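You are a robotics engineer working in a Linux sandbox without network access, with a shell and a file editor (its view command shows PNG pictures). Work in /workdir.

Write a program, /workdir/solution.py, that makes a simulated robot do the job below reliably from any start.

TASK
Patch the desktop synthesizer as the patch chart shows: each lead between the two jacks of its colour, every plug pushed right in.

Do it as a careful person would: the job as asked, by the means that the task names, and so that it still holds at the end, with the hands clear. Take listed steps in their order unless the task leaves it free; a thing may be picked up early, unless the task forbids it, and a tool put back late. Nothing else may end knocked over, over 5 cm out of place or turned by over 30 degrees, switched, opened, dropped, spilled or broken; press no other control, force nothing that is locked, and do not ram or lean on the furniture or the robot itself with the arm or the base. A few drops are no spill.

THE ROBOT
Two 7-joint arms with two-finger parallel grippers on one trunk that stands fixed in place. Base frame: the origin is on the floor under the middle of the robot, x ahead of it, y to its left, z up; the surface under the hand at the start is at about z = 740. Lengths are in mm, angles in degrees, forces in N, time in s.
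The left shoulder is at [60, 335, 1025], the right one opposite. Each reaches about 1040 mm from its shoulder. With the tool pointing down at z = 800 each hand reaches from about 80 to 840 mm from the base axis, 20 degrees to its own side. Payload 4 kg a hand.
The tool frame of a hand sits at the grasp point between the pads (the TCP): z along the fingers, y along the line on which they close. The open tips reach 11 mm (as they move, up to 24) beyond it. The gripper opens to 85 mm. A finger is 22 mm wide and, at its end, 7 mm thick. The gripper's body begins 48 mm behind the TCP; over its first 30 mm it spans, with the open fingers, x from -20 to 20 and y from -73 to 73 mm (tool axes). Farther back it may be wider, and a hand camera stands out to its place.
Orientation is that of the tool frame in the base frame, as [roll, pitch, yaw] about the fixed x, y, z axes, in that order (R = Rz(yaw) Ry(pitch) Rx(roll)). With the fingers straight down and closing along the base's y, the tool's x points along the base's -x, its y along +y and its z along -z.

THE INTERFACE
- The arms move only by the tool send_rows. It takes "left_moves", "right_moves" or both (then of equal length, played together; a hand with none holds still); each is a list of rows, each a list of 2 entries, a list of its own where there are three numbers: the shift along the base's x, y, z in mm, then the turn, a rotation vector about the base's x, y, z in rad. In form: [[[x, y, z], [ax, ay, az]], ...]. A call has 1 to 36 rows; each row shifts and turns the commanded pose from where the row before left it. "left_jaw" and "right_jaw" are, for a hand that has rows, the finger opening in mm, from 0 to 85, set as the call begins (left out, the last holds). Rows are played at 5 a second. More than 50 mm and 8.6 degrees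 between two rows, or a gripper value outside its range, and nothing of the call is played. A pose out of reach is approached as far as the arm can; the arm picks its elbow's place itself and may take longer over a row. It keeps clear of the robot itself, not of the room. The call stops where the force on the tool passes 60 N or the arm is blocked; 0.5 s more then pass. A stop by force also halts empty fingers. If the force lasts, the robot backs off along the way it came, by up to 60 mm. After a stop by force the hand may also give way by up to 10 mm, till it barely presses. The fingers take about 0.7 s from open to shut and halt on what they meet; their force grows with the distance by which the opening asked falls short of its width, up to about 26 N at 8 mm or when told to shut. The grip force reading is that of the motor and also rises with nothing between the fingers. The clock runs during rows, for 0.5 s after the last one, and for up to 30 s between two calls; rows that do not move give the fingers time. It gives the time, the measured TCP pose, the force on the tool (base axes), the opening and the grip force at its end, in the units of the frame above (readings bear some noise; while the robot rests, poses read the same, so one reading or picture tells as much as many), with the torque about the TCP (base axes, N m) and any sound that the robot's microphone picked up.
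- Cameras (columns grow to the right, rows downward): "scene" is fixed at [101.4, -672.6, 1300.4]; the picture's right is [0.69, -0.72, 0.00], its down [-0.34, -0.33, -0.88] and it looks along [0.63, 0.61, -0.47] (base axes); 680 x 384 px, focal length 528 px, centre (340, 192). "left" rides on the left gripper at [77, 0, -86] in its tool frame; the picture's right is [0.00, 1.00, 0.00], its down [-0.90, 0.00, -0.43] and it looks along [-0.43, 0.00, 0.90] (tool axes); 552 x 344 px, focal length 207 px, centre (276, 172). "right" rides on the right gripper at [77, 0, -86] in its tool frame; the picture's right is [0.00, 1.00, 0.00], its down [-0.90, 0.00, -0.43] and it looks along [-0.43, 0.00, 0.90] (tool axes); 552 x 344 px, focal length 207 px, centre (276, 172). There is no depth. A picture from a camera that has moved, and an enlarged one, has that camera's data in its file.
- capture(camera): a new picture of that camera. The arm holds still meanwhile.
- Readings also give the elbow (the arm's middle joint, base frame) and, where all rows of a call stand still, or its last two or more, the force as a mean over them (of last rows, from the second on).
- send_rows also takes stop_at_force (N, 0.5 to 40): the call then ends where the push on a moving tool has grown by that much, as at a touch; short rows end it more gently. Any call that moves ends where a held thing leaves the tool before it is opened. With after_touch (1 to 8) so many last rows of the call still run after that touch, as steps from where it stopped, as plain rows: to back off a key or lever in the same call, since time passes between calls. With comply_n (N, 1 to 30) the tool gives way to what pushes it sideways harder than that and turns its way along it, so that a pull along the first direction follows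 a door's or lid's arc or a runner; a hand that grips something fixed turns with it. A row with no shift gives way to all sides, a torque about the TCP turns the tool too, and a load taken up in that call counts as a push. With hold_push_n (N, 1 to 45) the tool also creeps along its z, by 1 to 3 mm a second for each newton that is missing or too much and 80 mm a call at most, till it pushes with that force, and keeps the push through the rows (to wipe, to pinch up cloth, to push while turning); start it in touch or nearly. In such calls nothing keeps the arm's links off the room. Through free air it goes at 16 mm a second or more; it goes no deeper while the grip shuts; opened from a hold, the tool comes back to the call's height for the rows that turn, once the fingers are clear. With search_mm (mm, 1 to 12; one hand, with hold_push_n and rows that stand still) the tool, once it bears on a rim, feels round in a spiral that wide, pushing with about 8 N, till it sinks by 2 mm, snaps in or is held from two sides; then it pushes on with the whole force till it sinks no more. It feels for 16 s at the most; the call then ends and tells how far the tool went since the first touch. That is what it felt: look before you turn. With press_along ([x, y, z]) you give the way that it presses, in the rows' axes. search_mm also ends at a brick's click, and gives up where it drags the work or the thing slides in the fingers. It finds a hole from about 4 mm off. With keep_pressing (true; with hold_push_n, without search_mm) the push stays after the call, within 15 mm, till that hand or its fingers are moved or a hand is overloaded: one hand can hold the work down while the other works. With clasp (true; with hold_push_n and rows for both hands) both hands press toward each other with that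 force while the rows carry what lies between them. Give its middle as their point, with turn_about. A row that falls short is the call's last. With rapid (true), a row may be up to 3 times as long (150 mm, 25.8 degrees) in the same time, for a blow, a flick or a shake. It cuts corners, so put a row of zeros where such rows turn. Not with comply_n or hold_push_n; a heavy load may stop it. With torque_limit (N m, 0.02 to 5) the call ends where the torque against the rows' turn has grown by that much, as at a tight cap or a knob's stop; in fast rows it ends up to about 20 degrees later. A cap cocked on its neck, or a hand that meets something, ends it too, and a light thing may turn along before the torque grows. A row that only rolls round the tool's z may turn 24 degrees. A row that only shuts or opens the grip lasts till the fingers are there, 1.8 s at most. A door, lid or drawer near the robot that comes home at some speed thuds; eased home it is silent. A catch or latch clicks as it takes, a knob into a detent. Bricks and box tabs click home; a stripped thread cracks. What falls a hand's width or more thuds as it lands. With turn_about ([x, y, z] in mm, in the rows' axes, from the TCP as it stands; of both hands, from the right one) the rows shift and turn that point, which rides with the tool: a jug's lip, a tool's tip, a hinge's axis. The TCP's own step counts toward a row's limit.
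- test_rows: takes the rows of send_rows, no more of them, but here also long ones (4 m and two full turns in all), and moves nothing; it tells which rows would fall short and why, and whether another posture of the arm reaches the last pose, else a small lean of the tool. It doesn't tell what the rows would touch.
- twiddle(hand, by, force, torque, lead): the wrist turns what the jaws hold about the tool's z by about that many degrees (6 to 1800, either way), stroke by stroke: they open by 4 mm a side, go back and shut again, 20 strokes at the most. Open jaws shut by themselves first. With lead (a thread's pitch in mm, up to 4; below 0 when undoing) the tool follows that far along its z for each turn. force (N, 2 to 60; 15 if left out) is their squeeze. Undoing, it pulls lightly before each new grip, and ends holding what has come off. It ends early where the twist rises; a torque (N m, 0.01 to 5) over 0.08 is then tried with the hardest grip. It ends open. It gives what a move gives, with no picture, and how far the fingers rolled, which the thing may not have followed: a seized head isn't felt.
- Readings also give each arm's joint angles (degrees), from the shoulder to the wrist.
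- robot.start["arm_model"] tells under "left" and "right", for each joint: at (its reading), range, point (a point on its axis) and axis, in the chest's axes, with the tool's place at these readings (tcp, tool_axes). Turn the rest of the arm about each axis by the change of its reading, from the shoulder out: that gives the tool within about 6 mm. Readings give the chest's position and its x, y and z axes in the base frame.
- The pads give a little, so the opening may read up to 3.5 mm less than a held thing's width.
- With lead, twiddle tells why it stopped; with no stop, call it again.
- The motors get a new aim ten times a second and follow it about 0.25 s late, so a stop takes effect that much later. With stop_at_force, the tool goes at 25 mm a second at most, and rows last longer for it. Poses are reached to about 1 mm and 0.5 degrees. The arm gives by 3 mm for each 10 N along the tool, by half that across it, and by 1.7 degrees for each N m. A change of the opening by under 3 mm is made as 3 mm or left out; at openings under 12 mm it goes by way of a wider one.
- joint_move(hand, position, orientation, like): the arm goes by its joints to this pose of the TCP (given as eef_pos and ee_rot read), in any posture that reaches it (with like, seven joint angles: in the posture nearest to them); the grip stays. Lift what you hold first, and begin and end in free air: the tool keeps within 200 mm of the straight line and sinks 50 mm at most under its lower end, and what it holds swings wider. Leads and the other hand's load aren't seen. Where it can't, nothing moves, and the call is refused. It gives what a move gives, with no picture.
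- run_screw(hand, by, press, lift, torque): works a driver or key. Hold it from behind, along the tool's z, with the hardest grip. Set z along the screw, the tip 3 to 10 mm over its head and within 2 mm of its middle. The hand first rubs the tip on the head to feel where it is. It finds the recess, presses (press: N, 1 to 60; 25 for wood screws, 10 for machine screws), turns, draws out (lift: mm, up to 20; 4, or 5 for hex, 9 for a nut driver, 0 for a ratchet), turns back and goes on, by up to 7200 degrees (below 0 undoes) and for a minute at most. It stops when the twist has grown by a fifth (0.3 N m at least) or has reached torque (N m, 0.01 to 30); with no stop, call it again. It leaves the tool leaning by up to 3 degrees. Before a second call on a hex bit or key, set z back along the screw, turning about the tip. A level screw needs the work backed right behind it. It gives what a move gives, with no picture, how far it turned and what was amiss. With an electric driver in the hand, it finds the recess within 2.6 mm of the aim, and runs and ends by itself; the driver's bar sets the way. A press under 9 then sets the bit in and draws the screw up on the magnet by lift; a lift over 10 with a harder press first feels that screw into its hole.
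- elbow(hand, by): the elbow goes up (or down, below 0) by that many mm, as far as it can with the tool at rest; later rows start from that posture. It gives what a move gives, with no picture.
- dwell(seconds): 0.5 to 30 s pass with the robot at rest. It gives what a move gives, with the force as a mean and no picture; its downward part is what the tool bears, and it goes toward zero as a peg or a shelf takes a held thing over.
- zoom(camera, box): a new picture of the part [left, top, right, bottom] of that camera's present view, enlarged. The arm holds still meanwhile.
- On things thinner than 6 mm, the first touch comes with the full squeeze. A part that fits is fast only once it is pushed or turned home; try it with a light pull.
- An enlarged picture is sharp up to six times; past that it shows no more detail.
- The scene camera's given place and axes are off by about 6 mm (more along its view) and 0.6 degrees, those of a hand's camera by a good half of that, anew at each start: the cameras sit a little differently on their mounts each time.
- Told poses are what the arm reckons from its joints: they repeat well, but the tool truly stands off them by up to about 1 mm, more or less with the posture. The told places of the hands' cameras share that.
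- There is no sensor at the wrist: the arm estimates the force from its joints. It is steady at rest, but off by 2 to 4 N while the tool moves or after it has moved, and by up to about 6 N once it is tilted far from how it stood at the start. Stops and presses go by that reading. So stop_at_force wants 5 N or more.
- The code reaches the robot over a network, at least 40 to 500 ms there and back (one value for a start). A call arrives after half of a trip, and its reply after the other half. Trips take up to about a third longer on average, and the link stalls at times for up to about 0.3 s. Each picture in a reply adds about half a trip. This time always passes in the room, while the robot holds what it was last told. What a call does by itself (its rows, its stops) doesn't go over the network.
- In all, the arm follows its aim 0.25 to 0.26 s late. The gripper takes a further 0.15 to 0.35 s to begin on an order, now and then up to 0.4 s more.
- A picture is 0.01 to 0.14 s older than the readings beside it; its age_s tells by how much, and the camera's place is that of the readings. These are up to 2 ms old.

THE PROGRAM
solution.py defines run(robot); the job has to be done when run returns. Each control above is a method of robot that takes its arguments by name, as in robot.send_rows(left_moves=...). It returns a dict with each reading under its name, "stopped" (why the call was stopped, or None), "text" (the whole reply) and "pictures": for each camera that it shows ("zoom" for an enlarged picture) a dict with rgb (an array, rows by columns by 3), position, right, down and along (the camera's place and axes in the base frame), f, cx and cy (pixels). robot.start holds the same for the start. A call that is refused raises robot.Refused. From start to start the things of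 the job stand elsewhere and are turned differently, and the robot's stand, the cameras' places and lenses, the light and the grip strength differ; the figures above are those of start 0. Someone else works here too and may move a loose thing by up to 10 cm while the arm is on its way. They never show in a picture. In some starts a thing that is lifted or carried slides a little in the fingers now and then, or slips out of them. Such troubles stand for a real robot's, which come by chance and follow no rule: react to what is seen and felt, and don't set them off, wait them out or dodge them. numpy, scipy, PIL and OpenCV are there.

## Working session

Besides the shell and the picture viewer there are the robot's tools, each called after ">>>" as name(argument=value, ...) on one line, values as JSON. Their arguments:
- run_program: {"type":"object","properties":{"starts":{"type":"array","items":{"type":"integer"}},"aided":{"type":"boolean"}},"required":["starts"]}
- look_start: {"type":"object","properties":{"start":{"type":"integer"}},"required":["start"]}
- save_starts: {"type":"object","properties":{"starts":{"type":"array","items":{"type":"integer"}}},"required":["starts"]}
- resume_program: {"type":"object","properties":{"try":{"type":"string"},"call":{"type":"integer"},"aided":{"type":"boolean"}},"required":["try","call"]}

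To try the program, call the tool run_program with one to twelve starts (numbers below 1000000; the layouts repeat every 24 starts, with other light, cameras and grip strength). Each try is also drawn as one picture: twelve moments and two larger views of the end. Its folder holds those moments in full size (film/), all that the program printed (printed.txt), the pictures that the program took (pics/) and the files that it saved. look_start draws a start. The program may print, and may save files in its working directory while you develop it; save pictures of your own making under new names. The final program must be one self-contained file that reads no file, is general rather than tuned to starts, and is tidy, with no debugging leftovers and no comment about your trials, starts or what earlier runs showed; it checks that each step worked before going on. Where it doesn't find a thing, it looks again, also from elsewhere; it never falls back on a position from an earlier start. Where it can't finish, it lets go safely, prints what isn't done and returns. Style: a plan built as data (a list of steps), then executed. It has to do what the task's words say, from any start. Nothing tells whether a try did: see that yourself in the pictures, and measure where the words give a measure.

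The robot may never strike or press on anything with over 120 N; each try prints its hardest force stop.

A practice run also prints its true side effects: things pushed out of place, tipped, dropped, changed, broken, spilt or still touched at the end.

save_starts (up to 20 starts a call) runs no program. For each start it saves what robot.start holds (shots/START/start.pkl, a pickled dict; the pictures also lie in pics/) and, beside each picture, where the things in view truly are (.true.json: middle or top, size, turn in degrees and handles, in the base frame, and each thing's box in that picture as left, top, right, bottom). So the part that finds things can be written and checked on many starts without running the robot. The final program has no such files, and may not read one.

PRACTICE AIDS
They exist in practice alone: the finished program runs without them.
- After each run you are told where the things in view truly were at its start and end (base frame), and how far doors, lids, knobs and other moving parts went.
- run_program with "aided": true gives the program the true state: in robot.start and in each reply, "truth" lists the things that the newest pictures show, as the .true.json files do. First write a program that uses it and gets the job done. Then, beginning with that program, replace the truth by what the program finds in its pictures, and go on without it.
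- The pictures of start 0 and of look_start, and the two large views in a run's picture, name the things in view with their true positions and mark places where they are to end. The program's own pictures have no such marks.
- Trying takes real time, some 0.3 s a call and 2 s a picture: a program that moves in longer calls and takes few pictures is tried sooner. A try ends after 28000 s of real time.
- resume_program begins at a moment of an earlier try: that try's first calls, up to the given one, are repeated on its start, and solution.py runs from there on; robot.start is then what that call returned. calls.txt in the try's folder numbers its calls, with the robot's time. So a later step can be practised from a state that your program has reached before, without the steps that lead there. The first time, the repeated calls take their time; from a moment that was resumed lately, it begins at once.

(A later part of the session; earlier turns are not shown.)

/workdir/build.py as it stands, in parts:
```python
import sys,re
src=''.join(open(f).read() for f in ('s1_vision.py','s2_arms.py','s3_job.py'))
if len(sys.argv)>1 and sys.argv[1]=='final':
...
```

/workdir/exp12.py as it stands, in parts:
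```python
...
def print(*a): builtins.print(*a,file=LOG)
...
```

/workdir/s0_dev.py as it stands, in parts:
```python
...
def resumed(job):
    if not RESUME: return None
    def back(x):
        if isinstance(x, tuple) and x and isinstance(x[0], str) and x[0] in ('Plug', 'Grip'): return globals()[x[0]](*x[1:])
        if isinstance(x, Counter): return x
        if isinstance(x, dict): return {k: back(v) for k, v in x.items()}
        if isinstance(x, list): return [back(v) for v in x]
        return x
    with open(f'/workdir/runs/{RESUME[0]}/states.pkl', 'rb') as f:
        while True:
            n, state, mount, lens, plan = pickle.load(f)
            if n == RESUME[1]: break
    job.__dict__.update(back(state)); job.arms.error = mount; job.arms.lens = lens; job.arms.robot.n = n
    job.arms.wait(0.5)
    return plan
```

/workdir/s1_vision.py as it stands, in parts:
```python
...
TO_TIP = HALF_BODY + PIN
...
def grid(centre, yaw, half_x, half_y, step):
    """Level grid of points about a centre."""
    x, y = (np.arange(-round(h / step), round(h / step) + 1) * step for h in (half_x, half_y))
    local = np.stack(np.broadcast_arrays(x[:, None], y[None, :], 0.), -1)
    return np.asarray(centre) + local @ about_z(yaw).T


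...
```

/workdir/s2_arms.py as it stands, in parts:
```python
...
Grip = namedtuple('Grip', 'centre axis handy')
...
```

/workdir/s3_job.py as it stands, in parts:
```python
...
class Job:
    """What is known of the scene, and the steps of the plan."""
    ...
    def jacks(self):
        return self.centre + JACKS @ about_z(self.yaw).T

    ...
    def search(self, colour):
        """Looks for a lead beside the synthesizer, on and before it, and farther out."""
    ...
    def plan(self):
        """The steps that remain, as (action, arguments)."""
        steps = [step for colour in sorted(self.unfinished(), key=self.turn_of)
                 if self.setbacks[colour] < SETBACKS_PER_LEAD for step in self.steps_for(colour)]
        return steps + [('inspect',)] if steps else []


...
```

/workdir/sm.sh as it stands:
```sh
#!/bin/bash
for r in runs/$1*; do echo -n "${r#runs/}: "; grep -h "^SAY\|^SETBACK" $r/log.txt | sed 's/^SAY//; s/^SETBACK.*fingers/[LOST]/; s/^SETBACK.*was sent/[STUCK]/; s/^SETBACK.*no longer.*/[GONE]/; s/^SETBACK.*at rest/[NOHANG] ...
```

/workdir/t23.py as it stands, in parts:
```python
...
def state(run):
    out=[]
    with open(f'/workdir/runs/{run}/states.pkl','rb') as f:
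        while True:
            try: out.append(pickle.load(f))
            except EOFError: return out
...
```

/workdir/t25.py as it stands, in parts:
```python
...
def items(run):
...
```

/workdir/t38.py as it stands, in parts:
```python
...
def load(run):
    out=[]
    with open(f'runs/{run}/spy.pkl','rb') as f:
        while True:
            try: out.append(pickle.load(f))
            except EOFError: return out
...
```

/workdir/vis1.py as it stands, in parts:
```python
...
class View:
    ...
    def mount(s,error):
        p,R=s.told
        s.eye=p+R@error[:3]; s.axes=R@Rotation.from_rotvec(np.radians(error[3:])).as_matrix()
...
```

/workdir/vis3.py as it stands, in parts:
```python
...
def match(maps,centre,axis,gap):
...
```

```bash
cd /workdir && ./sm.sh 050 900; cat t46.py; cat t47.py
```

```text
050_start137:  yel 8 pS1 h0.4 yer 11 px5 pS3 h2.0 RE px0 px2 h2.7 AGAIN -18 0 POP yer 9 pS2 h-0.4 pul 0 s 9 pS4 h-0.1 pur 11 pS2 h-0.5 rel 1 s 8 pS3 h0.3 rer 11 pS2 h-0.6 [NOHANG] [NOHANG] [NOHANG] [NOHANG] [NOHANG] [NOHANG] grl 9 pS0 h-0.1 grr 9 pS10 h-0.4 bll 11 pS3 h-0.5 blr 9 pS2 h-0.2 [GONE] [LOST] [GONE] [GONE] [GONE] [GONE] [GONE] [GONE] [GONE] [GONE] [GONE] [GONE] 

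050_start150:  yel 4 s 10 pS5 h-0.1 yer 9 pS9 h-0.7 pul 7 pS1 h-0.2 pur 10 pS4 h-0.5 rel 1 s 8 pS1 h-0.2 rer 10 pS11 h0.3 whr 10 pS4 h-0.6 whl 6 pS-5 h-0.3 grl 9 pS2 h-0.5 grr 2 s 9 pS5 h-0.5 pir 8 pS4 h-0.3 pil 2 s 10 px7 pS2 h0.3 bll 11 pS0 h-0.6 blr 8 pS3 h-0.3 orl 8 pS2 h-0.2 orr 8 pS2 h-0.3 

050_start160:  yel 10 pS3 h0.4 yer 10 pS10 h-0.4 pul 9 pS5 h0.5 pur 11 pS8 h-0.6 rel 1 s 5 rel 5 px7 THUD px0 h? AGAIN -18 0 rel 16 px0 px1 h? AGAIN 20 0 rel 16 px1 px0 h? AGAIN -10 -13 THUD rel 17 px1 px1 h? AGAIN -10 13 rel 15 px1 px0 h? [NOHOLE] rel 1 s 11 px12 pS3 h0.9 RE px1 px0 h0.8 rer 10 pS4 h-0.7 whr 12 pS9 h-0.3 whl 10 pS4 h-0.1 [GONE] [GONE] [GONE] [GONE] SETBACK the green lead was not found SETBACK the green lead was not found [GONE] 

050_start162:  yel 9 pS0 h0.0 yer 9 pS2 h-0.2 pul 8 pS2 h-0.2 pur 9 pS0 h-0.4 rel 9 pS3 h-0.3 rer 9 pS1 h-0.4 whr 10 pS2 h0.0 whl 8 pS1 h0.0 grl 10 pS0 h-0.5 grr 8 pS0 h-0.2 pir 8 pS0 h-0.1 pil 1 s 9 pS3 h0.1 bll 9 pS-1 h-0.7 blr 7 pS-3 h-0.3 orl 9 pS1 h-0.6 orr 8 px4 pS-1 h0.2 

050_start163:  yel 1 s 9 pS4 h0.1 yer 10 pS6 h-0.1 pul -1 s 9 pS3 h-0.2 pur 10 pS6 h-0.2 rel 8 pS2 h-0.3 rer 10 pS9 h-0.5 whr 9 pS-1 h-0.2 whl 0 s 9 pS4 h0.3 grl 2 s 10 pS1 h-0.3 grr 8 pS-1 h-0.5 pir 2 s 9 pS0 h-0.3 pil 0 s 9 pS3 h0.5 bll 1 s 11 pS3 h-0.5 blr 8 pS0 h-0.5 orl 6 pS1 h0.0 orr 8 px3 pS-2 h2.7 RE px-3 px-3 h2.1 AGAIN -18 0 POP orr 2 s 9 pS2 h2.1 RE px-1 px-3 h2.2 AGAIN 20 0 POP orr 0 s 6 pS-2 h0.0 

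050_start164:  yel 8 pS2 h0.4 yer 9 pS10 h0.1 pul 1 s 9 pS-1 h-0.1 pur 11 pS10 h-0.3 rel 8 pS1 h0.2 rer 11 pS3 h0.0 whr 3 s 11 px9 pS4 h-0.5 whl 8 pS0 h0.4 grl 11 pS0 h0.0 grr 8 pS3 h-1.0 pir 8 pS3 h-0.4 pil 1 s 8 pS2 h0.3 bll 11 pS6 h0.1 blr 9 pS4 h-0.5 orl 2 s 10 pS2 h-0.3 orr 8 pS1 h-1.4 RESEAT 12 h1.8 RE px4 px4 h-0.7 RESEAT 17 h-1.2 

050_start170:  yel 9 pS4 h0.4 yer 3 s 10 pS0 h0.3 pul 9 pS5 h0.2 pur 3 s 12 pS-2 h-0.4 rel 9 pS5 h0.1 rer 3 s 11 pS-1 h-0.3 whr 3 s 10 pS-2 h0.2 whl 10 pS2 h0.3 grl 11 pS4 h0.2 grr 9 pS6 h0.1 pir 9 pS0 h0.1 pil 4 s 12 pS12 h0.3 CAUGHT 32 bll 10 pS5 h0.2 blr 9 pS0 h-0.4 orl 6 pS5 h0.4 orr 8 pS-1 h1.6 RE px-2 px-2 h? AGAIN -18 0 POP orr 9 px2 pS-4 h-0.4 RESEAT 17 h-0.1 

050_start174:  yel 9 pS4 h0.0 yer 8 px2 pS0 h2.7 RE px1 px-2 h3.4 AGAIN -18 0 POP yer 10 pS0 h0.2 pul 8 pS2 h0.0 pur 10 pS0 h-0.1 rel 9 pS0 h-0.2 rer 9 pS1 h-0.1 whr 9 pS0 h0.0 whl 0 s 9 pS2 h0.0 grl 3 s 11 pS5 h-0.5 grr 8 pS1 h-0.6 pir 8 pS0 h0.2 pil 1 s 9 px7 px4 h6.8 h6.8 RE pS0 h0.0 bll 2 s 11 px9 pS0 h-0.4 blr 7 pS1 h0.0 orl 9 pS1 h-0.1 orr 9 pS0 h-0.4 

050_start194:  yel 1 s 10 pS0 h-0.2 yer 10 pS10 h-0.2 pul 1 s 10 pS2 h-0.4 pur 10 px7 pS2 h-0.5 rel 9 pS0 h-0.1 rer 10 pS11 h-0.5 [NOHANG] [NOHANG] [NOHANG] [NOHANG] [NOHANG] [NOHANG] grl 10 pS-1 h-0.1 grr 9 pS3 h-0.5 pir 10 pS3 h-0.4 pil 3 s 12 px7 pS2 h0.9 RE px-1 px-2 h0.2 bll 0 s 9 pS0 h-0.2 blr 1 s 9 pS4 h-0.2 orl 6 pS0 h-0.1 orr 10 pS4 h-0.3 

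050_start198:  yel 9 pS4 h-0.4 yer 8 px5 pS-2 h1.9 RE px2 px0 h0.9 pul 9 pS3 h-0.3 pur 7 pS-5 h-0.4 rel 0 s 10 pS4 h-0.5 rer 10 pS1 h-0.5 whr 10 pS10 h-0.3 whl 9 pS5 h-0.4 grl 10 pS3 h-0.5 grr 7 pS2 h-0.2 pir 9 pS2 h0.2 pil 9 pS4 h0.2 bll 0 s 4 bll 4 s 6 px4 px2 h? AGAIN -18 0 bll 16 px9 px6 h8.5 AGAIN 20 0 bll 15 px12 px12 h? AGAIN -10 -13 bll 15 px12 px12 h9.4 AGAIN -10 13 bll 15 px12 px12 h? [NOHOLE] bll 8 pS4 h-0.7 blr 9 pS2 h-0.2 orl 9 pS1 h-0.4 orr 8 pS0 h-0.2 CAUGHT 75 CAUGHT 80 CAUGHT 73 CAUGHT 70 POP SYNTH [-28. 1.] -7.9 RESEAT 12 h? RE px4 px4 h-0.1 UNPLUG 13 POP pir -2 s 4 pir 2 s 13 pS4 h-0.1 pil 7 pS1 h-0.4 

050_start218:  yel 9 pS1 h0.0 yer 10 pS12 h1.6 RE px4 px4 h2.2 AGAIN -18 0 POP yer 8 pS6 h-0.6 pul 1 s 10 pS2 h-0.5 pur 11 pS7 h-0.8 rel 10 pS3 h-0.6 rer 9 px2 pS-5 h-0.7 whr 10 pS6 h-0.8 whl 10 pS1 h-0.5 grl 3 s 10 pS0 h0.0 grr 8 pS3 h-0.7 CAUGHT 83 pir 9 pS2 h-0.6 pil 3 s 10 pS1 h-0.2 bll 11 pS-1 h-0.4 blr 6 px3 pS-5 h-0.8 orl 2 s 10 pS1 h-0.4 orr 4 s 10 px15 pS7 h-0.5 

050_start242:  yel 9 pS-4 h0.0 yer 9 pS2 h0.0 pul 10 pS1 h-0.2 pur 11 pS6 h-0.3 rel 0 s 6 px2 px-2 h? AGAIN -18 0 rel 17 px-2 px0 h? AGAIN 20 0 rel 16 px-2 px-1 h? AGAIN -10 -13 rel 16 px0 px0 h? AGAIN -10 13 rel 15 px0 px-2 h? [NOHOLE] rel 8 pS0 h-0.3 rer 10 pS1 h-0.2 whr 10 pS2 h-0.4 whl 10 pS1 h-0.2 grl 4 s 13 pS-1 h-0.1 grr 9 pS3 h-0.2 pir 10 pS1 h-0.1 pil 2 s 10 pS3 h0.0 bll 3 s 14 pS-2 h0.2 blr 9 pS10 h-0.2 orl 2 s 11 pS-1 h-0.3 orr 9 pS1 h-0.5 

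import glob,re,numpy as np,collections,sys
np.set_printoptions(precision=1,suppress=True,linewidth=200)
R=collections.defaultdict(list); N=collections.Counter(); dur=[]
for f in sorted(sum((glob.glob(f'runs/{a}_*/log.txt') for a in sys.argv[1:]),[])):
    for blk in open(f).read().split('===== ')[1:]:
        if not blk.startswith('plug_in'): continue
        key=' '.join(blk.split('\n')[0].split()[1:]); L=blk.split('\n')
        k=next((i for i,l in enumerate(L) if re.match(r'SAY  \w\w[lr] ',l)),None)
        if k is None: continue
        h=L[k].split()[1][2]; N[key,h]+=1
        m=re.search(r'first touch: \[([^\]]*)\]',' '.join(L[k:k+3]))
        if m:
            t=[float(re.search(r' t ([\d.]+)',l)[1]) for l in L[k-2:k+2] if re.search(r'^ +t ',l)]
            d=np.array(m[1].split(','),float); dur.append(t[-1]-t[-2]); R[key,h].append((d,dur[-1],float(L[k].split()[2])))
for k in sorted(N,key=lambda k:k[1]):
    print(k,N[k],len(R[k]),' '.join(f'({d[0]:.1f},{d[1]:.1f}|{t:.0f})' for d,t,z in R[k])[:330])
print(np.percentile(dur,[10,50,75,90]))
import glob,re,numpy as np,collections,sys
np.set_printoptions(precision=2,suppress=True,linewidth=200)
R=collections.defaultdict(list); S=collections.defaultdict(list)
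pat=re.compile(r'^ +t ([\d.]+) R [\d.]+ ([lr]) \[([^\]]*)\] \[([^\]]*)\] F \[([^\]]*)\]')
for f in sorted(sum((glob.glob(f'runs/{a}_*/log.txt') for a in sys.argv[1:]),[])):
    for blk in open(f).read().split('===== ')[1:]:
        if not blk.startswith('plug_in'): continue
        key=' '.join(blk.split('\n')[0].split()[1:]); L=blk.split('\n')
        k=next((i for i,l in enumerate(L) if re.match(r'SAY  \w\w[lr] ',l)),None)
        if k is None: continue
        h=L[k].split()[1][2]; touched=float(L[k].split()[2])
        P=[(i,np.array(m[3].split(','),float),np.array(m[4].split(','),float),np.array(m[5].split(','),float)) for i,l in enumerate(L) for m in [pat.match(l)] if m and m[2]==h]
        before=[p for p in P if p[0]<k][-2]; at=[p for p in P if p[0]<k][-1]
        j=next((i for i,l in enumerate(L) if l.startswith('SAY h')),None)
        if j is None or not any(l.startswith('SAY pS') for l in L[:j]): continue
        seated,loose=[p for p in P if p[0]<j][-2:]
        a=np.radians(before[2][2]+180); M=np.array([[np.cos(a),np.sin(a),0],[-np.sin(a),np.cos(a),0],[0,0,1]])
        row=np.r_[touched,(M@(at[1]-before[1]))[:2],(M@(seated[1]-before[1]))[:2],(M@(seated[3]-loose[3]))[:3],(M@(seated[1]-loose[1]))[:2]]
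        R[key,h].append(row); S[f.split('/')[1],h].append(row)
print('key n touched at(f,s) seated(f,s) dF(f,s,z) seated-loose(f,s)  [hits only]; misses: seated')
for k in sorted(R,key=lambda k:k[1]):
    A=np.array(R[k]); hit=A[A[:,0]>5]; miss=A[A[:,0]<=5]
    print(k,len(hit),hit.mean(0),'sd',hit[:,3:5].std(0),'|',len(miss),np.median(miss[:,3:5],0) if len(miss) else '',miss[:,0].astype(int))
```

```bash
cd /workdir && grep -n -A14 "===== plug_in red 2" runs/050_start160/log.txt | cut -c1-260 | head -40; grep -n -A16 "===== plug_in blue 6" runs/050_start198/log.txt | cut -c1-260 | head -24;  grep -n -A14 "===== plug_in purple 5" runs/050_start163/log.txt | cut -c1-260 | head -20; ls runs | tail -60 | tr '\n' ' '
```

```text
188:===== plug_in red 2
189-call 112
190-   t 223.3 R 649.5 l [630.1, 106.3, 859.8] [-179.7, 36.3, 160.1] F [-0.8, -0.7, 1.4] w 10.8 q [11, 37, -16, 108, 98, 10, 85]
191-   t 223.3 R 649.5 r [677.2, -71.7, 970.8] [179.7, 35.1, -160.0] F [0.5, 2.2, 2.9] w 11.5 q [-9, 46, -60, 87, 69, 45, 128]
192-  pic 43 left real 651
193-   t 226.0 R 661.3 l [629.9, 106.1, 848.4] [-179.7, 36.3, 160.1] F [-0.8, -2.4, 0.8] w 10.8 q [9, 39, -19, 108, 105, 12, 79]
194-   !! stopped in row 9 (left hand): the force on the tool changed by as much as was asked; the commanded pose now lies on the row's line, as far along as the tool got ["stopped in row 9 (left hand): the force on the tool changed by as much as was asked; th
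195-SAY  rel 1
196-   t 243.3 R 746.9 l [631.2, 112.1, 843.6] [-179.8, 36.5, 160.0] F [-2.4, -1.7, 8.5] w 10.8 q [7, 40, -21, 109, 110, 13, 75]
197-   !! None ['the left tool went since the first touch: [1.4, 6.2, -4.8]']
198-SAY s 5
199-   t 246.5 R 773.5 l [629.7, 105.3, 846.7] [-179.9, 36.0, 160.0] F [-0.6, -1.6, 0.9] w 10.8 q [10, 39, -17, 108, 105, 11, 79]
200-   t 248.3 R 787.9 l [629.3, 105.7, 843.7] [-179.9, 36.3, 159.9] F [-1.3, -1.9, 2.3] w 10.8 q [9, 40, -19, 109, 108, 13, 76]
201-   !! stopped in row 6 (left hand): the force on the tool changed by as much as was asked; the commanded pose now lies on the row's line, as far along as the tool got ["stopped in row 6 (left hand): the force on the tool changed by as much as was asked; th
202-SAY  rel 5
--
295:===== plug_in red 2
296-call 175
297-   t 351.1 R 1903.2 l [632.5, 105.0, 861.4] [-179.8, 30.3, 159.9] F [0.5, -1.3, 2.2] w 10.8 q [42, 39, 30, 103, 120, -20, 51]
298-   t 351.1 R 1903.2 r [676.2, -70.9, 971.0] [179.7, 34.9, -160.0] F [0.7, 2.7, 2.3] w 11.5 q [-9, 45, -59, 87, 68, 45, 128]
299-  pic 59 left real 1905
300-   t 353.8 R 1928.8 l [633.3, 104.6, 850.3] [-179.8, 30.5, 159.9] F [-1.4, -1.4, 0.6] w 10.8 q [40, 40, 28, 103, 118, -18, 54]
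301-   !! stopped in row 9 (left hand): the force on the tool changed by as much as was asked; the commanded pose now lies on the row's line, as far along as the tool got ["stopped in row 9 (left hand): the force on the tool changed by as much as was asked; th
302-SAY  rel 1
303-   t 371.2 R 2059.9 l [633.7, 106.1, 840.6] [-178.9, 30.2, 160.5] F [-8.7, -9.9, 10.6] w 10.8 q [38, 40, 25, 103, 116, -17, 56]
304-   !! None ['the left tool went since the first touch: [0.6, 1.2, -6.6]']
305-SAY s 11
306-   t 373.2 R 2074.1 l [635.1, 104.9, 836.1] [-179.1, 30.8, 160.5] F [-7.8, -9.6, 11.8] w 10.8 q [36, 41, 23, 104, 114, -15, 58]
307-SAY px12
308-   t 375.2 R 2089.4 l [634.9, 105.0, 830.2] [-179.1, 30.5, 160.6] F [-2.5, -10.9, 2.6] w 10.8 q [36, 41, 22, 103, 114, -15, 59]
309-   !! None ['heard: snap']
446:===== plug_in blue 6
447-call 266
448-   t 534.5 R 1606.3 l [619.6, 28.6, 853.6] [179.8, 34.9, 160.2] F [2.0, 0.4, 1.9] w 10.8 q [7, 46, -38, 101, 90, 31, 93]
449-   t 534.5 R 1606.3 r [674.9, -152.0, 969.8] [-179.7, 34.6, -160.0] F [-1.1, -2.3, 0.5] w 10.8 q [-8, 33, -35, 93, 38, 27, 154]
450-  pic 88 left real 1608
451-   t 537.2 R 1621.3 l [619.5, 28.9, 843.8] [179.6, 35.2, 160.2] F [1.0, -2.2, 1.1] w 10.8 q [8, 47, -37, 102, 93, 31, 90]
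452-   !! stopped in row 9 (left hand): the force on the tool changed by as much as was asked; the commanded pose now lies on the row's line, as far along as the tool got ["stopped in row 9 (left hand): the force on the tool changed by as much as was asked; th
453-SAY  bll 0
454-   t 554.4 R 1704.5 l [626.6, 29.2, 839.6] [179.5, 35.3, 159.6] F [1.0, 1.1, 10.6] w 10.8 q [9, 47, -36, 101, 93, 29, 90]
455-   !! None ['the left tool went since the first touch: [6.7, 0.3, -4.2]']
456-SAY s 4
457-   t 557.5 R 1717.8 l [616.9, 25.9, 841.6] [-179.7, 34.8, 160.1] F [1.7, -3.0, 2.3] w 10.8 q [9, 46, -36, 102, 92, 29, 90]
458-   t 559.3 R 1724.1 l [617.3, 26.3, 839.7] [-179.7, 34.8, 160.1] F [0.7, -2.8, 2.9] w 10.8 q [9, 46, -35, 102, 92, 28, 90]
459-   !! stopped in row 6 (left hand): the force on the tool changed by as much as was asked; the commanded pose now lies on the row's line, as far along as the tool got ["stopped in row 6 (left hand): the force on the tool changed by as much as was asked; th
460-SAY  bll 4
461-   t 576.5 R 1802.8 l [622.3, 22.8, 837.0] [179.9, 35.1, 160.1] F [4.2, 2.6, 9.3] w 10.8 q [11, 47, -34, 101, 93, 28, 89]
462-   !! None ['the left tool went since the first touch: [5.1, -3.2, -2.6]']
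--
552:===== plug_in blue 6
553-call 330
554-   t 680.5 R 2226.5 l [618.6, 29.0, 850.1] [-179.5, 58.7, 160.4] F [2.3, -2.9, 0.4] w 11.2 q [5, 57, -43, 120, 150, 60, 42]
555-   t 680.5 R 2226.5 r [674.9, -152.2, 970.8] [-179.7, 35.1, -159.5] F [1.0, -1.7, -0.5] w 10.8 q [-8, 33, -35, 94, 39, 27, 154]
556-  pic 104 left real 2228
557-   t 683.8 R 2238.8 l [619.6, 28.1, 833.2] [179.6, 58.8, 159.5] F [2.0, -3.5, 2.4] w 10.8 q [6, 59, -42, 119, 152, 62, 42]
133:===== plug_in purple 5
134-call 78
135-   t 156.4 R 533.3 l [633.6, 18.7, 856.9] [179.7, 36.2, 159.8] F [0.4, -1.4, -1.8] w 10.8 q [-3, 59, -62, 98, 100, 50, 96]
136-   t 156.4 R 533.3 r [677.7, -160.6, 972.8] [179.8, 34.9, -160.0] F [0.8, 1.6, -1.9] w 11.6 q [-25, 48, -70, 93, 73, 46, 133]
137-  pic 32 left real 535
138-   t 158.8 R 543.9 l [634.6, 19.6, 848.0] [179.7, 36.2, 159.9] F [-1.0, -1.1, 0.1] w 10.8 q [-3, 59, -62, 99, 102, 50, 95]
139-   !! stopped in row 8 (left hand): the force on the tool changed by as much as was asked; the commanded pose now lies on the row's line, as far along as the tool got ["stopped in row 8 (left hand): the force on the tool changed by as much as was asked; th
140-SAY  pul -1
141-   t 163.9 R 565.6 l [631.2, 18.2, 838.6] [-180.0, 38.6, 160.0] F [0.0, -2.0, 1.3] w 10.8 q [-2, 60, -60, 102, 109, 49, 88]
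142-   !! stopped in row 6 (left hand): it sank and bears again, or is held from two sides; the commanded pose is now the measured one ['the left tool went since the first touch: [-3.3, -1.4, -9.3]', 'stopped in row 6 (left hand): it sank and bears again, or i
143-SAY s 9
144-   t 165.9 R 573.1 l [631.8, 18.0, 833.0] [180.0, 38.8, 160.0] F [0.1, -0.3, 2.9] w 10.8 q [-2, 60, -59, 102, 110, 49, 87]
145-   !! None ['heard: snap']
146-SAY pS3
147-   t 167.1 R 576.5 l [631.1, 18.2, 831.7] [179.9, 38.7, 160.0] F [-0.9, -0.4, 0.2] w 16.3 q [-2, 60, -59, 102, 110, 49, 86]
045_start102 045_start122 045_start124 045_start126 045_start132 045_start133 045_start135 045_start143 045_start146 045_start98 046_start102 046_start122 046_start124 046_start126 046_start131 046_start132 046_start133 046_start134 046_start135 046_start143 046_start146 046_start98 047_start102 047_start122 047_start124 047_start126 047_start131 047_start132 047_start133 047_start134 047_start135 047_start143 047_start146 047_start98 048_start102 048_start122 048_start124 048_start126 048_start134 048_start143 048_start146 048_start98 049_start122 049_start124 049_start126 049_start143 049_start146 049_start98 050_start137 050_start150 050_start160 050_start162 050_start163 050_start164 050_start170 050_start174 050_start194 050_start198 050_start218 050_start242 
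```

```bash
cd /workdir && cat > t48.py <<'E'
import glob,re,numpy as np,collections,sys
np.set_printoptions(precision=2,suppress=True,linewidth=200)
pat=re.compile(r'^ +t ([\d.]+) R [\d.]+ ([lr]) \[([^\]]*)\] \[([^\]]*)\] F \[([^\]]*)\]')
rows=[]
for f in sorted(sum((glob.glob(f'runs/{a}_*/log.txt') for a in sys.argv[1:]),[])):
    for blk in open(f).read().split('===== ')[1:]:
        if not blk.startswith('plug_in'): continue
        key=' '.join(blk.split('\n')[0].split()[1:]); L=blk.split('\n')
        k=next((i for i,l in enumerate(L) if re.match(r'SAY  \w\w[lr] ',l)),None)
        if k is None: continue
        h=L[k].split()[1][2]; touched=float(L[k].split()[2])
        P=[(i,np.array(m[3].split(','),float),np.array(m[4].split(','),float),np.array(m[5].split(','),float)) for i,l in enumerate(L) for m in [pat.match(l)] if m and m[2]==h]
        if len([p for p in P if p[0]<k])<2: continue
        before=[p for p in P if p[0]<k][-2]; at=[p for p in P if p[0]<k][-1]
        j=next((i for i,l in enumerate(L) if l.startswith('SAY h')),None)
        if j is None or not any(l.startswith('SAY pS') for l in L[:j]): continue
        seated,loose=[p for p in P if p[0]<j][-2:]
        a=np.radians(before[2][2]+180); M=np.array([[np.cos(a),np.sin(a),0],[-np.sin(a),np.cos(a),0],[0,0,1]])
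        pic=[int(l.split()[1]) for l in L[:k] if l.startswith('  pic')][-1]
        m=re.search(r'first touch: \[([^\]]*)\]',' '.join(L[k:k+3]))
        d=M@np.array(m[1].split(','),float) if m else np.zeros(3)
        both=sum(1 for l in L[:k] if pat.match(l) and pat.match(l)[2]!=h)>0
        rows.append(dict(run=f.split('/')[1],key=key,h=h,touched=touched,pic=pic,both=both,at=M@(at[1]-before[1]),seated=M@(seated[1]-before[1]),F=M@(seated[3]-loose[3]),d=d,pitch=before[2][1],Fat=M@(at[3]-before[3])))
import pickle; pickle.dump(rows,open('ins.pkl','wb'))
import matplotlib; matplotlib.use('Agg'); import matplotlib.pyplot as plt
fig,ax=plt.subplots(2,3,figsize=(15,9))
for r,h in enumerate('lr'):
    for c,name in enumerate(('at','seated','d')):
        for lo,hi,col in ((5,99,'g'),(2,5,'b'),(-9,2,'r')):
            A=np.array([x[name] for x in rows if x['h']==h and lo<x['touched']<=hi])
            if len(A): ax[r,c].plot(A[:,0]+np.random.randn(len(A))*.03,A[:,1]+np.random.randn(len(A))*.03,col+'.',label=f'{lo}-{hi} n={len(A)}')
        ax[r,c].set_xlim(-5,5); ax[r,c].set_ylim(-5,5); ax[r,c].grid(); ax[r,c].set_title(h+' '+name); ax[r,c].legend()
plt.tight_layout(); plt.savefig('v/a.png',dpi=70)
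E
python3 t48.py 045 046 047 048 049 050
```

```text
Traceback (most recent call last):
  File "/workdir/t48.py", line 25, in <module>
    import matplotlib; matplotlib.use('Agg'); import matplotlib.pyplot as plt
    ^^^^^^^^^^^^^^^^^
ModuleNotFoundError: No module named 'matplotlib'
```

View /workdir/v/a.png

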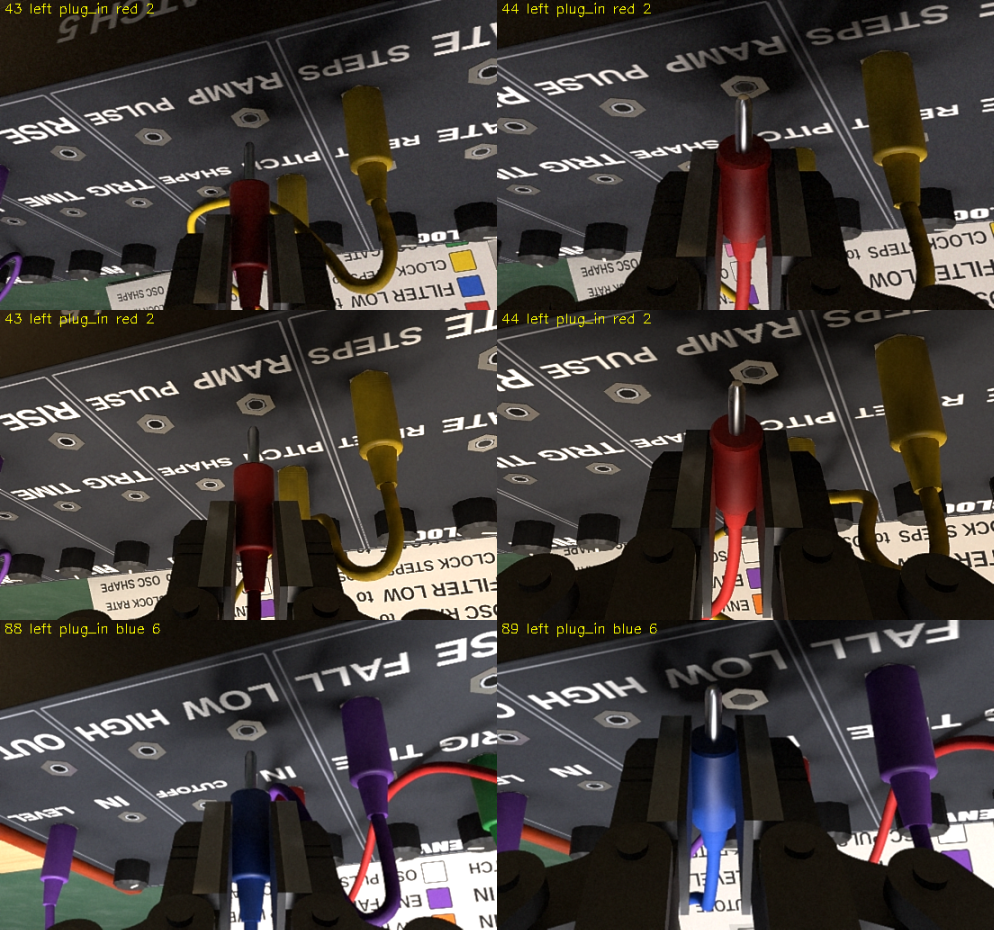

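```bash
cd /workdir && cat > t49.py <<'E'
import pickle,numpy as np,cv2
rows=pickle.load(open('ins.pkl','rb'))
im=np.full((800,1200,3),255,np.uint8)
for r,h in enumerate('lr'):
    for c,name in enumerate(('at','seated','d')):
        o=np.array([200+400*c,200+400*r])
        for g in range(-4,5):
            cv2.line(im,tuple(map(int,o+[g*40,-180])),tuple(map(int,o+[g*40,180])),(200,)*3 if g else (0,)*3); cv2.line(im,tuple(map(int,o+[-180,g*40])),tuple(map(int,o+[180,g*40])),(200,)*3 if g else (0,)*3)
        n=[]
        for lo,hi,col in ((5,99,(0,170,0)),(2,5,(255,0,0)),(-9,2,(0,0,255))):
            A=[x[name] for x in rows if x['h']==h and lo<x['touched']<=hi]; n.append(len(A))
            for a in A: cv2.circle(im,tuple(map(int,o+40*(a[:2]+np.random.randn(2)*.03)*[1,-1])),2,col,-1)
        cv2.putText(im,f'{h} {name} {n}',tuple(map(int,o-[180,185])),0,.5,(0,0,0))
cv2.imwrite('v/a.png',im)
E
python3 t49.py
```

```text
(no output)
```

View /workdir/v/a.png

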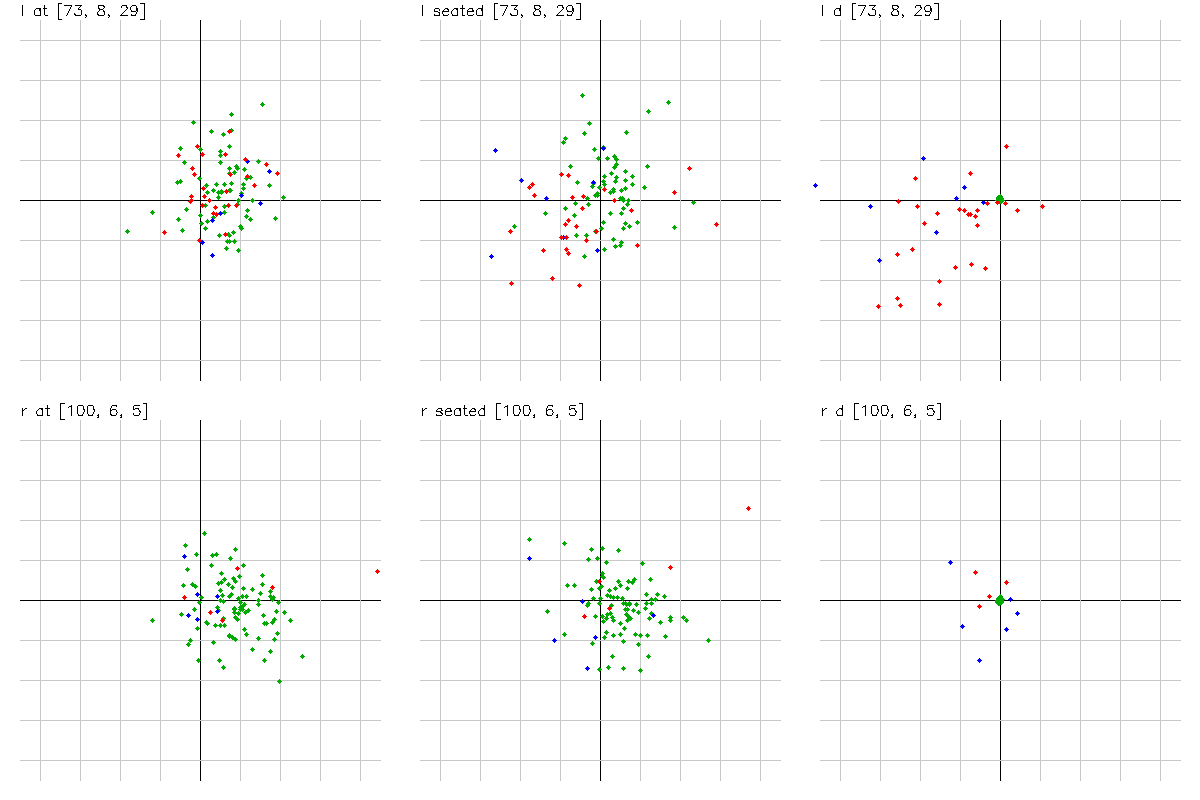

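```bash
cd /workdir && cat > t50.py <<'E'
import pickle,numpy as np,glob,re,sys,types
src=''.join(open(f).read() for f in ('s1_vision.py','s2_arms.py','s3_job.py'))
src=''.join(l for l in src.splitlines(True) if not l.rstrip().endswith('#dev'))
exec(src)
np.set_printoptions(precision=2,suppress=True,linewidth=200)
pat=re.compile(r'^ +t ([\d.]+) R [\d.]+ ([lr]) \[([^\]]*)\] \[([^\]]*)\] F \[([^\]]*)\]')
out=[]
for d in sorted(sum((glob.glob(f'runs/{a}_*') for a in sys.argv[1:]),[])):
    S={}
    try: f=open(d+'/states.pkl','rb')
    except: continue
    while True:
        try: n,state,mount,lens,plan=pickle.load(f)
        except EOFError: break
        if plan[0][0]=='plug_in': S[n]=(state,mount,plan[0])
    for blk in open(d+'/log.txt').read().split('===== ')[1:]:
        if not blk.startswith('plug_in'): continue
        L=blk.split('\n'); n=int(L[1].split()[1])
        if n not in S or any(l.startswith('follow') for l in L): continue
        state,mount,(_,colour,jack)=S[n]
        k=next((i for i,l in enumerate(L) if re.match(r'SAY  \w\w[lr] ',l)),None)
        if k is None: continue
        h=L[k].split()[1][2]; hand={'l':'left','r':'right'}[h]; touched=float(L[k].split()[2])
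        P=[(i,np.array(m[3].split(','),float),np.array(m[4].split(','),float),np.array(m[5].split(','),float)) for i,l in enumerate(L) for m in [pat.match(l)] if m and m[2]==h]
        B=[p for p in P if p[0]<k]
        if len(B)<2: continue
        job=Job.__new__(Job); job.centre,job.yaw=state['centre'],state['yaw']; g=Grip(*state['held'][hand][1:])
        tip=g.centre+TO_TIP*g.axis
        def T(p): return p[1]+mount[hand][6:]+Rotation.from_euler('xyz',p[2],degrees=True).as_matrix()@tip-job.jacks[jack]
        j=next((i for i,l in enumerate(L) if l.startswith('SAY h')),None)
        ok=j is not None and any(l.startswith('SAY pS') for l in L[:j])
        seated=T([p for p in P if p[0]<j][-2]) if ok else np.full(3,np.nan)
        s=T(next(p for p in P if p[0]>k)) if touched<=5 else T(B[-1])
        out.append(dict(run=d,h=h,jack=jack,touched=touched,before=T(B[-2]),at=T(B[-1]),seated=seated,d=s,two=len(state['held'])==2,caught=list(state['held']).index(hand) if len(state['held'])==2 else -1,grip=g,q=L[B[-1][0]].split(' q ')[1]))
for o in out: o['grip']=tuple(o['grip'])
pickle.dump(out,open('ins.pkl','wb'))
import collections
G=collections.defaultdict(list)
for o in out: G[o['h'],o['jack']].append(o)
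for k in sorted(G):
    A=G[k]; miss=[a for a in A if a['touched']<=5]
    f=lambda B,n:(np.nanmedian([a[n][:2] for a in B],0) if B else None)
    print(k,len(A),'miss',len(miss),'before',f(A,'before'),np.std([a['before'][:2] for a in A],0),'at',f(A,'at'),np.std([a['at'][:2] for a in A],0),'miss at',f(miss,'at'),'found',f(miss,'d'),'seated',f(A,'seated'))
E
python3 t50.py 046 047 048 049 050; sed -i "s/('at','seated','d')/('before','at','d')/" t49.py; python3 t49.py
```

```text
('l', 0) 11 miss 4 before [-0.19 -0.03] [0.53 0.68] at [ 0.39 -0.3 ] [0.55 0.57] miss at [-0.26 -0.32] found [ 0.14 -0.51] seated [-0.09 -0.24]
('l', 1) 18 miss 5 before [-0.28 -0.24] [0.37 0.45] at [ 0.64 -0.4 ] [0.56 0.67] miss at [ 0.37 -0.65] found [-0.7  -0.71] seated [ 0.07 -0.27]
('l', 2) 20 miss 6 before [ 0.03 -0.15] [0.36 0.49] at [ 0.59 -0.19] [0.52 0.76] miss at [ 0.67 -0.14] found [ 0.96 -1.04] seated [ 0.16 -0.35]
('l', 4) 10 miss 3 before [-0.44 -0.13] [0.39 0.44] at [ 0.12 -0.77] [0.36 0.46] miss at [ 0.12 -0.02] found [ 0.12 -0.1 ] seated [ 0.21 -0.41]
('l', 5) 18 miss 8 before [-0.18 -0.71] [0.67 0.46] at [ 0.61 -0.18] [0.62 0.5 ] miss at [ 0.44 -0.07] found [-0.83 -0.52] seated [-0.14 -0.29]
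('l', 6) 12 miss 5 before [-0.46 -0.08] [0.39 0.39] at [0.33 0.04] [0.52 0.66] miss at [0.34 0.21] found [-1.53 -0.57] seated [ 0.34 -0.28]
('l', 10) 16 miss 3 before [-0.22  0.  ] [0.29 0.4 ] at [0.69 0.14] [0.65 0.67] miss at [-0.19  0.15] found [-0.96 -0.8 ] seated [0.42 0.03]
('l', 13) 10 miss 9 before [ 0.01 -0.09] [0.28 0.38] at [ 1.28 -0.05] [0.4  0.65] miss at [1.32 0.19] found [-0.48 -0.76] seated [ 0.01 -0.38]
('r', 3) 16 miss 3 before [-0.38 -0.14] [0.48 0.52] at [0.65 0.41] [0.42 0.41] miss at [ 0.57 -0.05] found [ 1.44 -0.42] seated [0.63 0.46]
('r', 9) 11 miss 2 before [-0.22  0.46] [0.7  0.29] at [0.78 0.12] [0.61 0.49] miss at [0.09 0.22] found [-2.72 -0.07] seated [0.25 0.03]
('r', 12) 18 miss 1 before [-0.26  0.16] [0.34 0.4 ] at [0.74 0.41] [0.62 0.46] miss at [-0.22  0.47] found [ 0.6  -0.11] seated [0.51 0.3 ]
('r', 14) 11 miss 1 before [-0.53  0.15] [0.29 0.31] at [0.84 0.03] [0.62 0.47] miss at [-0.38  0.27] found [-0.24 -0.01] seated [0.46 0.16]
('r', 16) 16 miss 1 before [-0.44  0.03] [0.44 0.37] at [0.59 0.39] [0.64 0.53] miss at [-0.03  0.37] found [-0.06 -0.75] seated [0.73 0.27]
('r', 17) 10 miss 1 before [-0.44  0.28] [0.55 0.47] at [0.86 0.48] [0.53 0.67] miss at [-0.18 -0.19] found [-0.23 -0.37] seated [0.41 0.36]
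('r', 18) 10 miss 1 before [-0.38 -0.01] [0.31 0.31] at [0.81 0.21] [0.52 0.52] miss at [0.81 0.61] found [0.   0.06] seated [0.31 0.1 ]
('r', 19) 18 miss 1 before [-0.44  0.09] [0.55 0.24] at [0.72 0.33] [0.49 0.49] miss at [-0.02  0.28] found [ 1.19 -0.32] seated [0.6  0.05]
```

View /workdir/v/a.png

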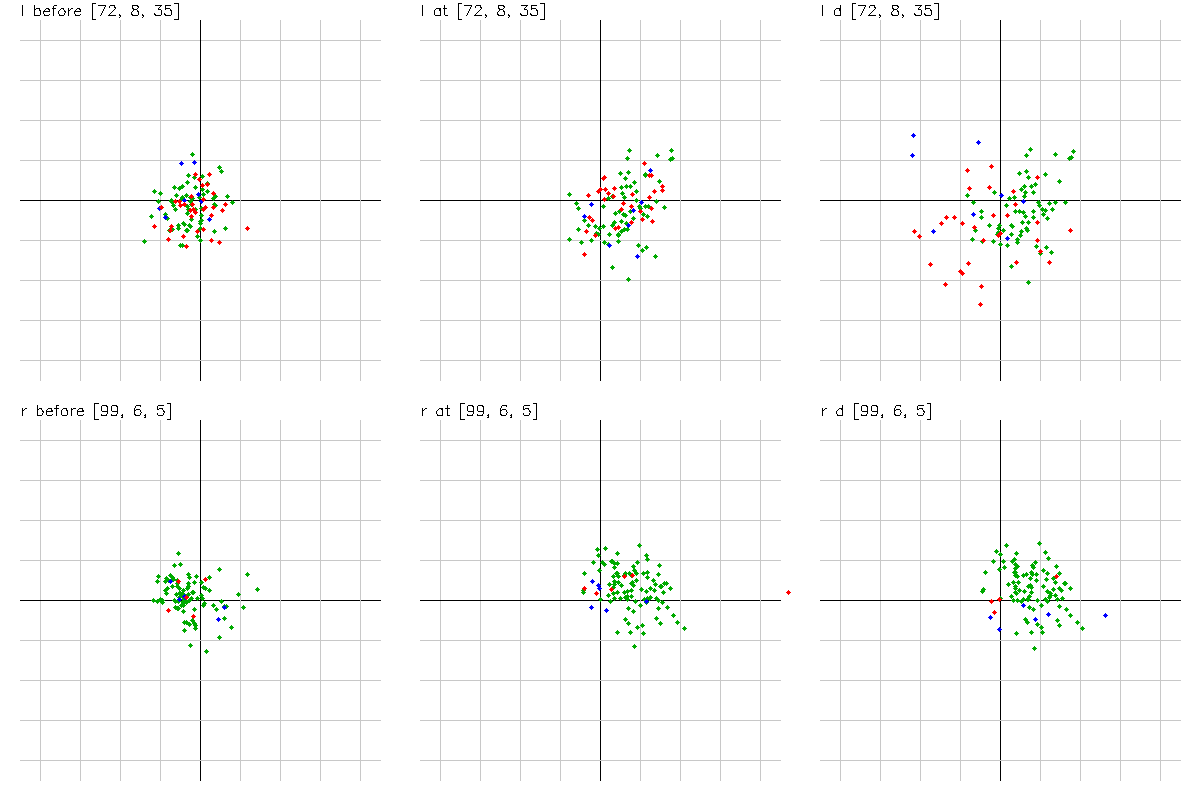

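```bash
cd /workdir && cat > t51.py <<'E'
import numpy as np
rng=np.random.default_rng(0)
def ring(r,a): return [r*np.array([np.cos(np.radians(x)),np.sin(np.radians(x))]) for x in a]
P={'hex1.5+8x2.8':[np.zeros(2)]+ring(1.5,(180,240,0,120,300,60))+ring(2.8,(180,225,135,0,270,45,315,90)),
   '5x1.4+8x2.7':[np.zeros(2)]+ring(1.4,(180,252,36,108,324))+ring(2.7,(180,225,135,0,270,45,315,90)),
   'sun1.0':[np.zeros(2)]+[ring(1.0*np.sqrt(k+.7),[200+137.5*(k-1)])[0] for k in range(1,15)],
   'sun.8':[np.zeros(2)]+[ring(.8*np.sqrt(k+1.5),[200+137.5*(k-1)])[0] for k in range(1,15)],
   'sun.7':[np.zeros(2)]+[ring(.7*np.sqrt(k+3),[200+137.5*(k-1)])[0] for k in range(1,15)]}
for name,pat in P.items():
  for learn in (0,1):
    res=[]
    for mean in ((-.7,-.35),(0,0)):
        N=[]
        for job in range(1500):
            b=np.array(mean)+rng.normal(0,.4,2); found=[np.zeros(2)]
            for i in range(8):
                e=b+rng.normal(0,[.4,.2])*(3 if rng.random()<.08 else 1); aim=np.mean(found,0)*learn
                for k,p in enumerate(pat):
                    if np.linalg.norm(aim+p+rng.normal(0,.4,2)-e)<1.35: found.append(aim+p); break
                else: k=30
                N.append(k)
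        N=np.array(N); res.append(f'miss {np.mean(N>0):.2f} extra {N[N<30].mean():.2f} fail {np.mean(N==30):.4f}')
    print(name,learn,res)
E
python3 t51.py; grep -n -B3 -A28 "SAY CAUGHT 75" runs/050_start198/log.txt | grep -v '!!' | cut -c1-200; grep -c pic runs/050_start198/log.txt
```

```text
hex1.5+8x2.8 0 ['miss 0.31 extra 0.47 fail 0.0030', 'miss 0.14 extra 0.38 fail 0.0016']
hex1.5+8x2.8 1 ['miss 0.19 extra 0.34 fail 0.0027', 'miss 0.13 extra 0.34 fail 0.0026']
5x1.4+8x2.7 0 ['miss 0.30 extra 0.47 fail 0.0031', 'miss 0.14 extra 0.35 fail 0.0024']
5x1.4+8x2.7 1 ['miss 0.20 extra 0.33 fail 0.0032', 'miss 0.13 extra 0.32 fail 0.0018']
sun1.0 0 ['miss 0.31 extra 0.48 fail 0.0108', 'miss 0.14 extra 0.27 fail 0.0193']
sun1.0 1 ['miss 0.20 extra 0.30 fail 0.0102', 'miss 0.14 extra 0.26 fail 0.0159']
sun.8 0 ['miss 0.31 extra 0.50 fail 0.0027', 'miss 0.14 extra 0.29 fail 0.0053']
sun.8 1 ['miss 0.20 extra 0.33 fail 0.0047', 'miss 0.13 extra 0.29 fail 0.0062']
sun.7 0 ['miss 0.30 extra 0.48 fail 0.0037', 'miss 0.14 extra 0.33 fail 0.0067']
sun.7 1 ['miss 0.19 extra 0.35 fail 0.0040', 'miss 0.12 extra 0.28 fail 0.0070']
646-   t 785.8 R 2514.9 r [675.2, -16.2, 834.0] [179.8, 33.0, -160.4] F [-2.3, 0.8, -1.3] w 19.2 q [21, 47, -14, 89, 52, 18, 126]
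647-   t 788.6 R 2525.5 r [664.1, -22.9, 874.6] [179.7, 33.3, -160.4] F [1.8, -4.4, -3.6] w 19.6 q [18, 42, -18, 90, 50, 22, 129]
649:SAY CAUGHT 75
650-   t 789.7 R 2529.2 r [676.9, -16.6, 867.5] [-179.9, 32.9, -160.2] F [-2.4, 0.9, 0.1] w 19.6 q [18, 45, -19, 87, 50, 23, 130]
651-   t 791.3 R 2535.4 r [671.9, -18.6, 879.7] [-179.9, 33.2, -160.1] F [-0.4, -0.2, -0.8] w 19.6 q [17, 43, -20, 88, 49, 24, 130]
653-SAY CAUGHT 80
654-   t 792.4 R 2541.3 r [653.2, -24.5, 872.0] [179.9, 32.7, -160.6] F [-1.9, 2.0, -2.5] w 19.6 q [19, 42, -18, 92, 51, 21, 127]
655-   t 793.6 R 2545.7 r [652.8, -24.5, 872.9] [-179.7, 32.5, -160.8] F [2.4, 1.5, -3.2] w 19.6 q [19, 42, -18, 92, 51, 22, 127]
657-SAY CAUGHT 73
658-   t 794.6 R 2550.8 r [646.5, -7.3, 865.1] [179.2, 32.9, -160.1] F [1.8, -1.5, -0.4] w 19.6 q [21, 42, -16, 92, 52, 20, 125]
659-   t 796.0 R 2556.8 r [646.3, -9.6, 870.1] [179.0, 33.2, -160.2] F [3.0, -2.4, -4.7] w 19.6 q [20, 42, -17, 93, 52, 20, 125]
661-SAY CAUGHT 70
662-   t 797.0 R 2561.8 r [652.2, -25.9, 864.1] [179.9, 33.0, -160.5] F [-2.0, -1.2, -0.2] w 19.6 q [20, 42, -16, 93, 52, 20, 125]
663-   t 799.7 R 2576.4 r [638.9, -29.4, 954.3] [179.9, 33.0, -160.3] F [0.3, -0.3, -1.3] w 19.6 q [13, 35, -28, 90, 44, 32, 135]
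665-SAY POP
666-   t 802.1 R 2587.1 r [540.3, -226.1, 1019.3] [180.0, 25.1, -179.9] F [-1.1, 0.2, -0.7] w 19.6 q [-12, 14, -35, 104, 25, 43, 145]
667-===== inspect
668-call 394
669-   t 804.4 R 2590.8 l [624.1, 225.3, 929.6] [-179.8, 34.9, 140.4] F [0.4, -1.8, 1.3] w 19.6 q [-43, 52, -74, 103, 61, 35, 167]
670-   t 804.4 R 2590.8 r [627.9, -75.3, 930.6] [-179.9, 35.1, -139.8] F [-1.7, -0.9, 0.0] w 19.6 q [-12, 40, -48, 98, 48, 23, 161]
671-  pic 121 left real 2592
672-  pic 122 right real 2593
673-   t 806.8 R 2595.4 l [575.8, 185.1, 930.3] [-179.9, 35.2, 169.9] F [1.6, -2.4, 1.6] w 19.6 q [-3, 24, -28, 117, 70, 18, 107]
674-   t 806.8 R 2595.4 r [578.2, -37.5, 929.5] [-179.8, 34.7, -170.1] F [-2.1, -1.4, 0.4] w 19.6 q [34, 29, -4, 104, 48, 24, 112]
675-  pic 123 left real 2596
676-  pic 124 right real 2597
677-  pic 125 left real 2598
171
```

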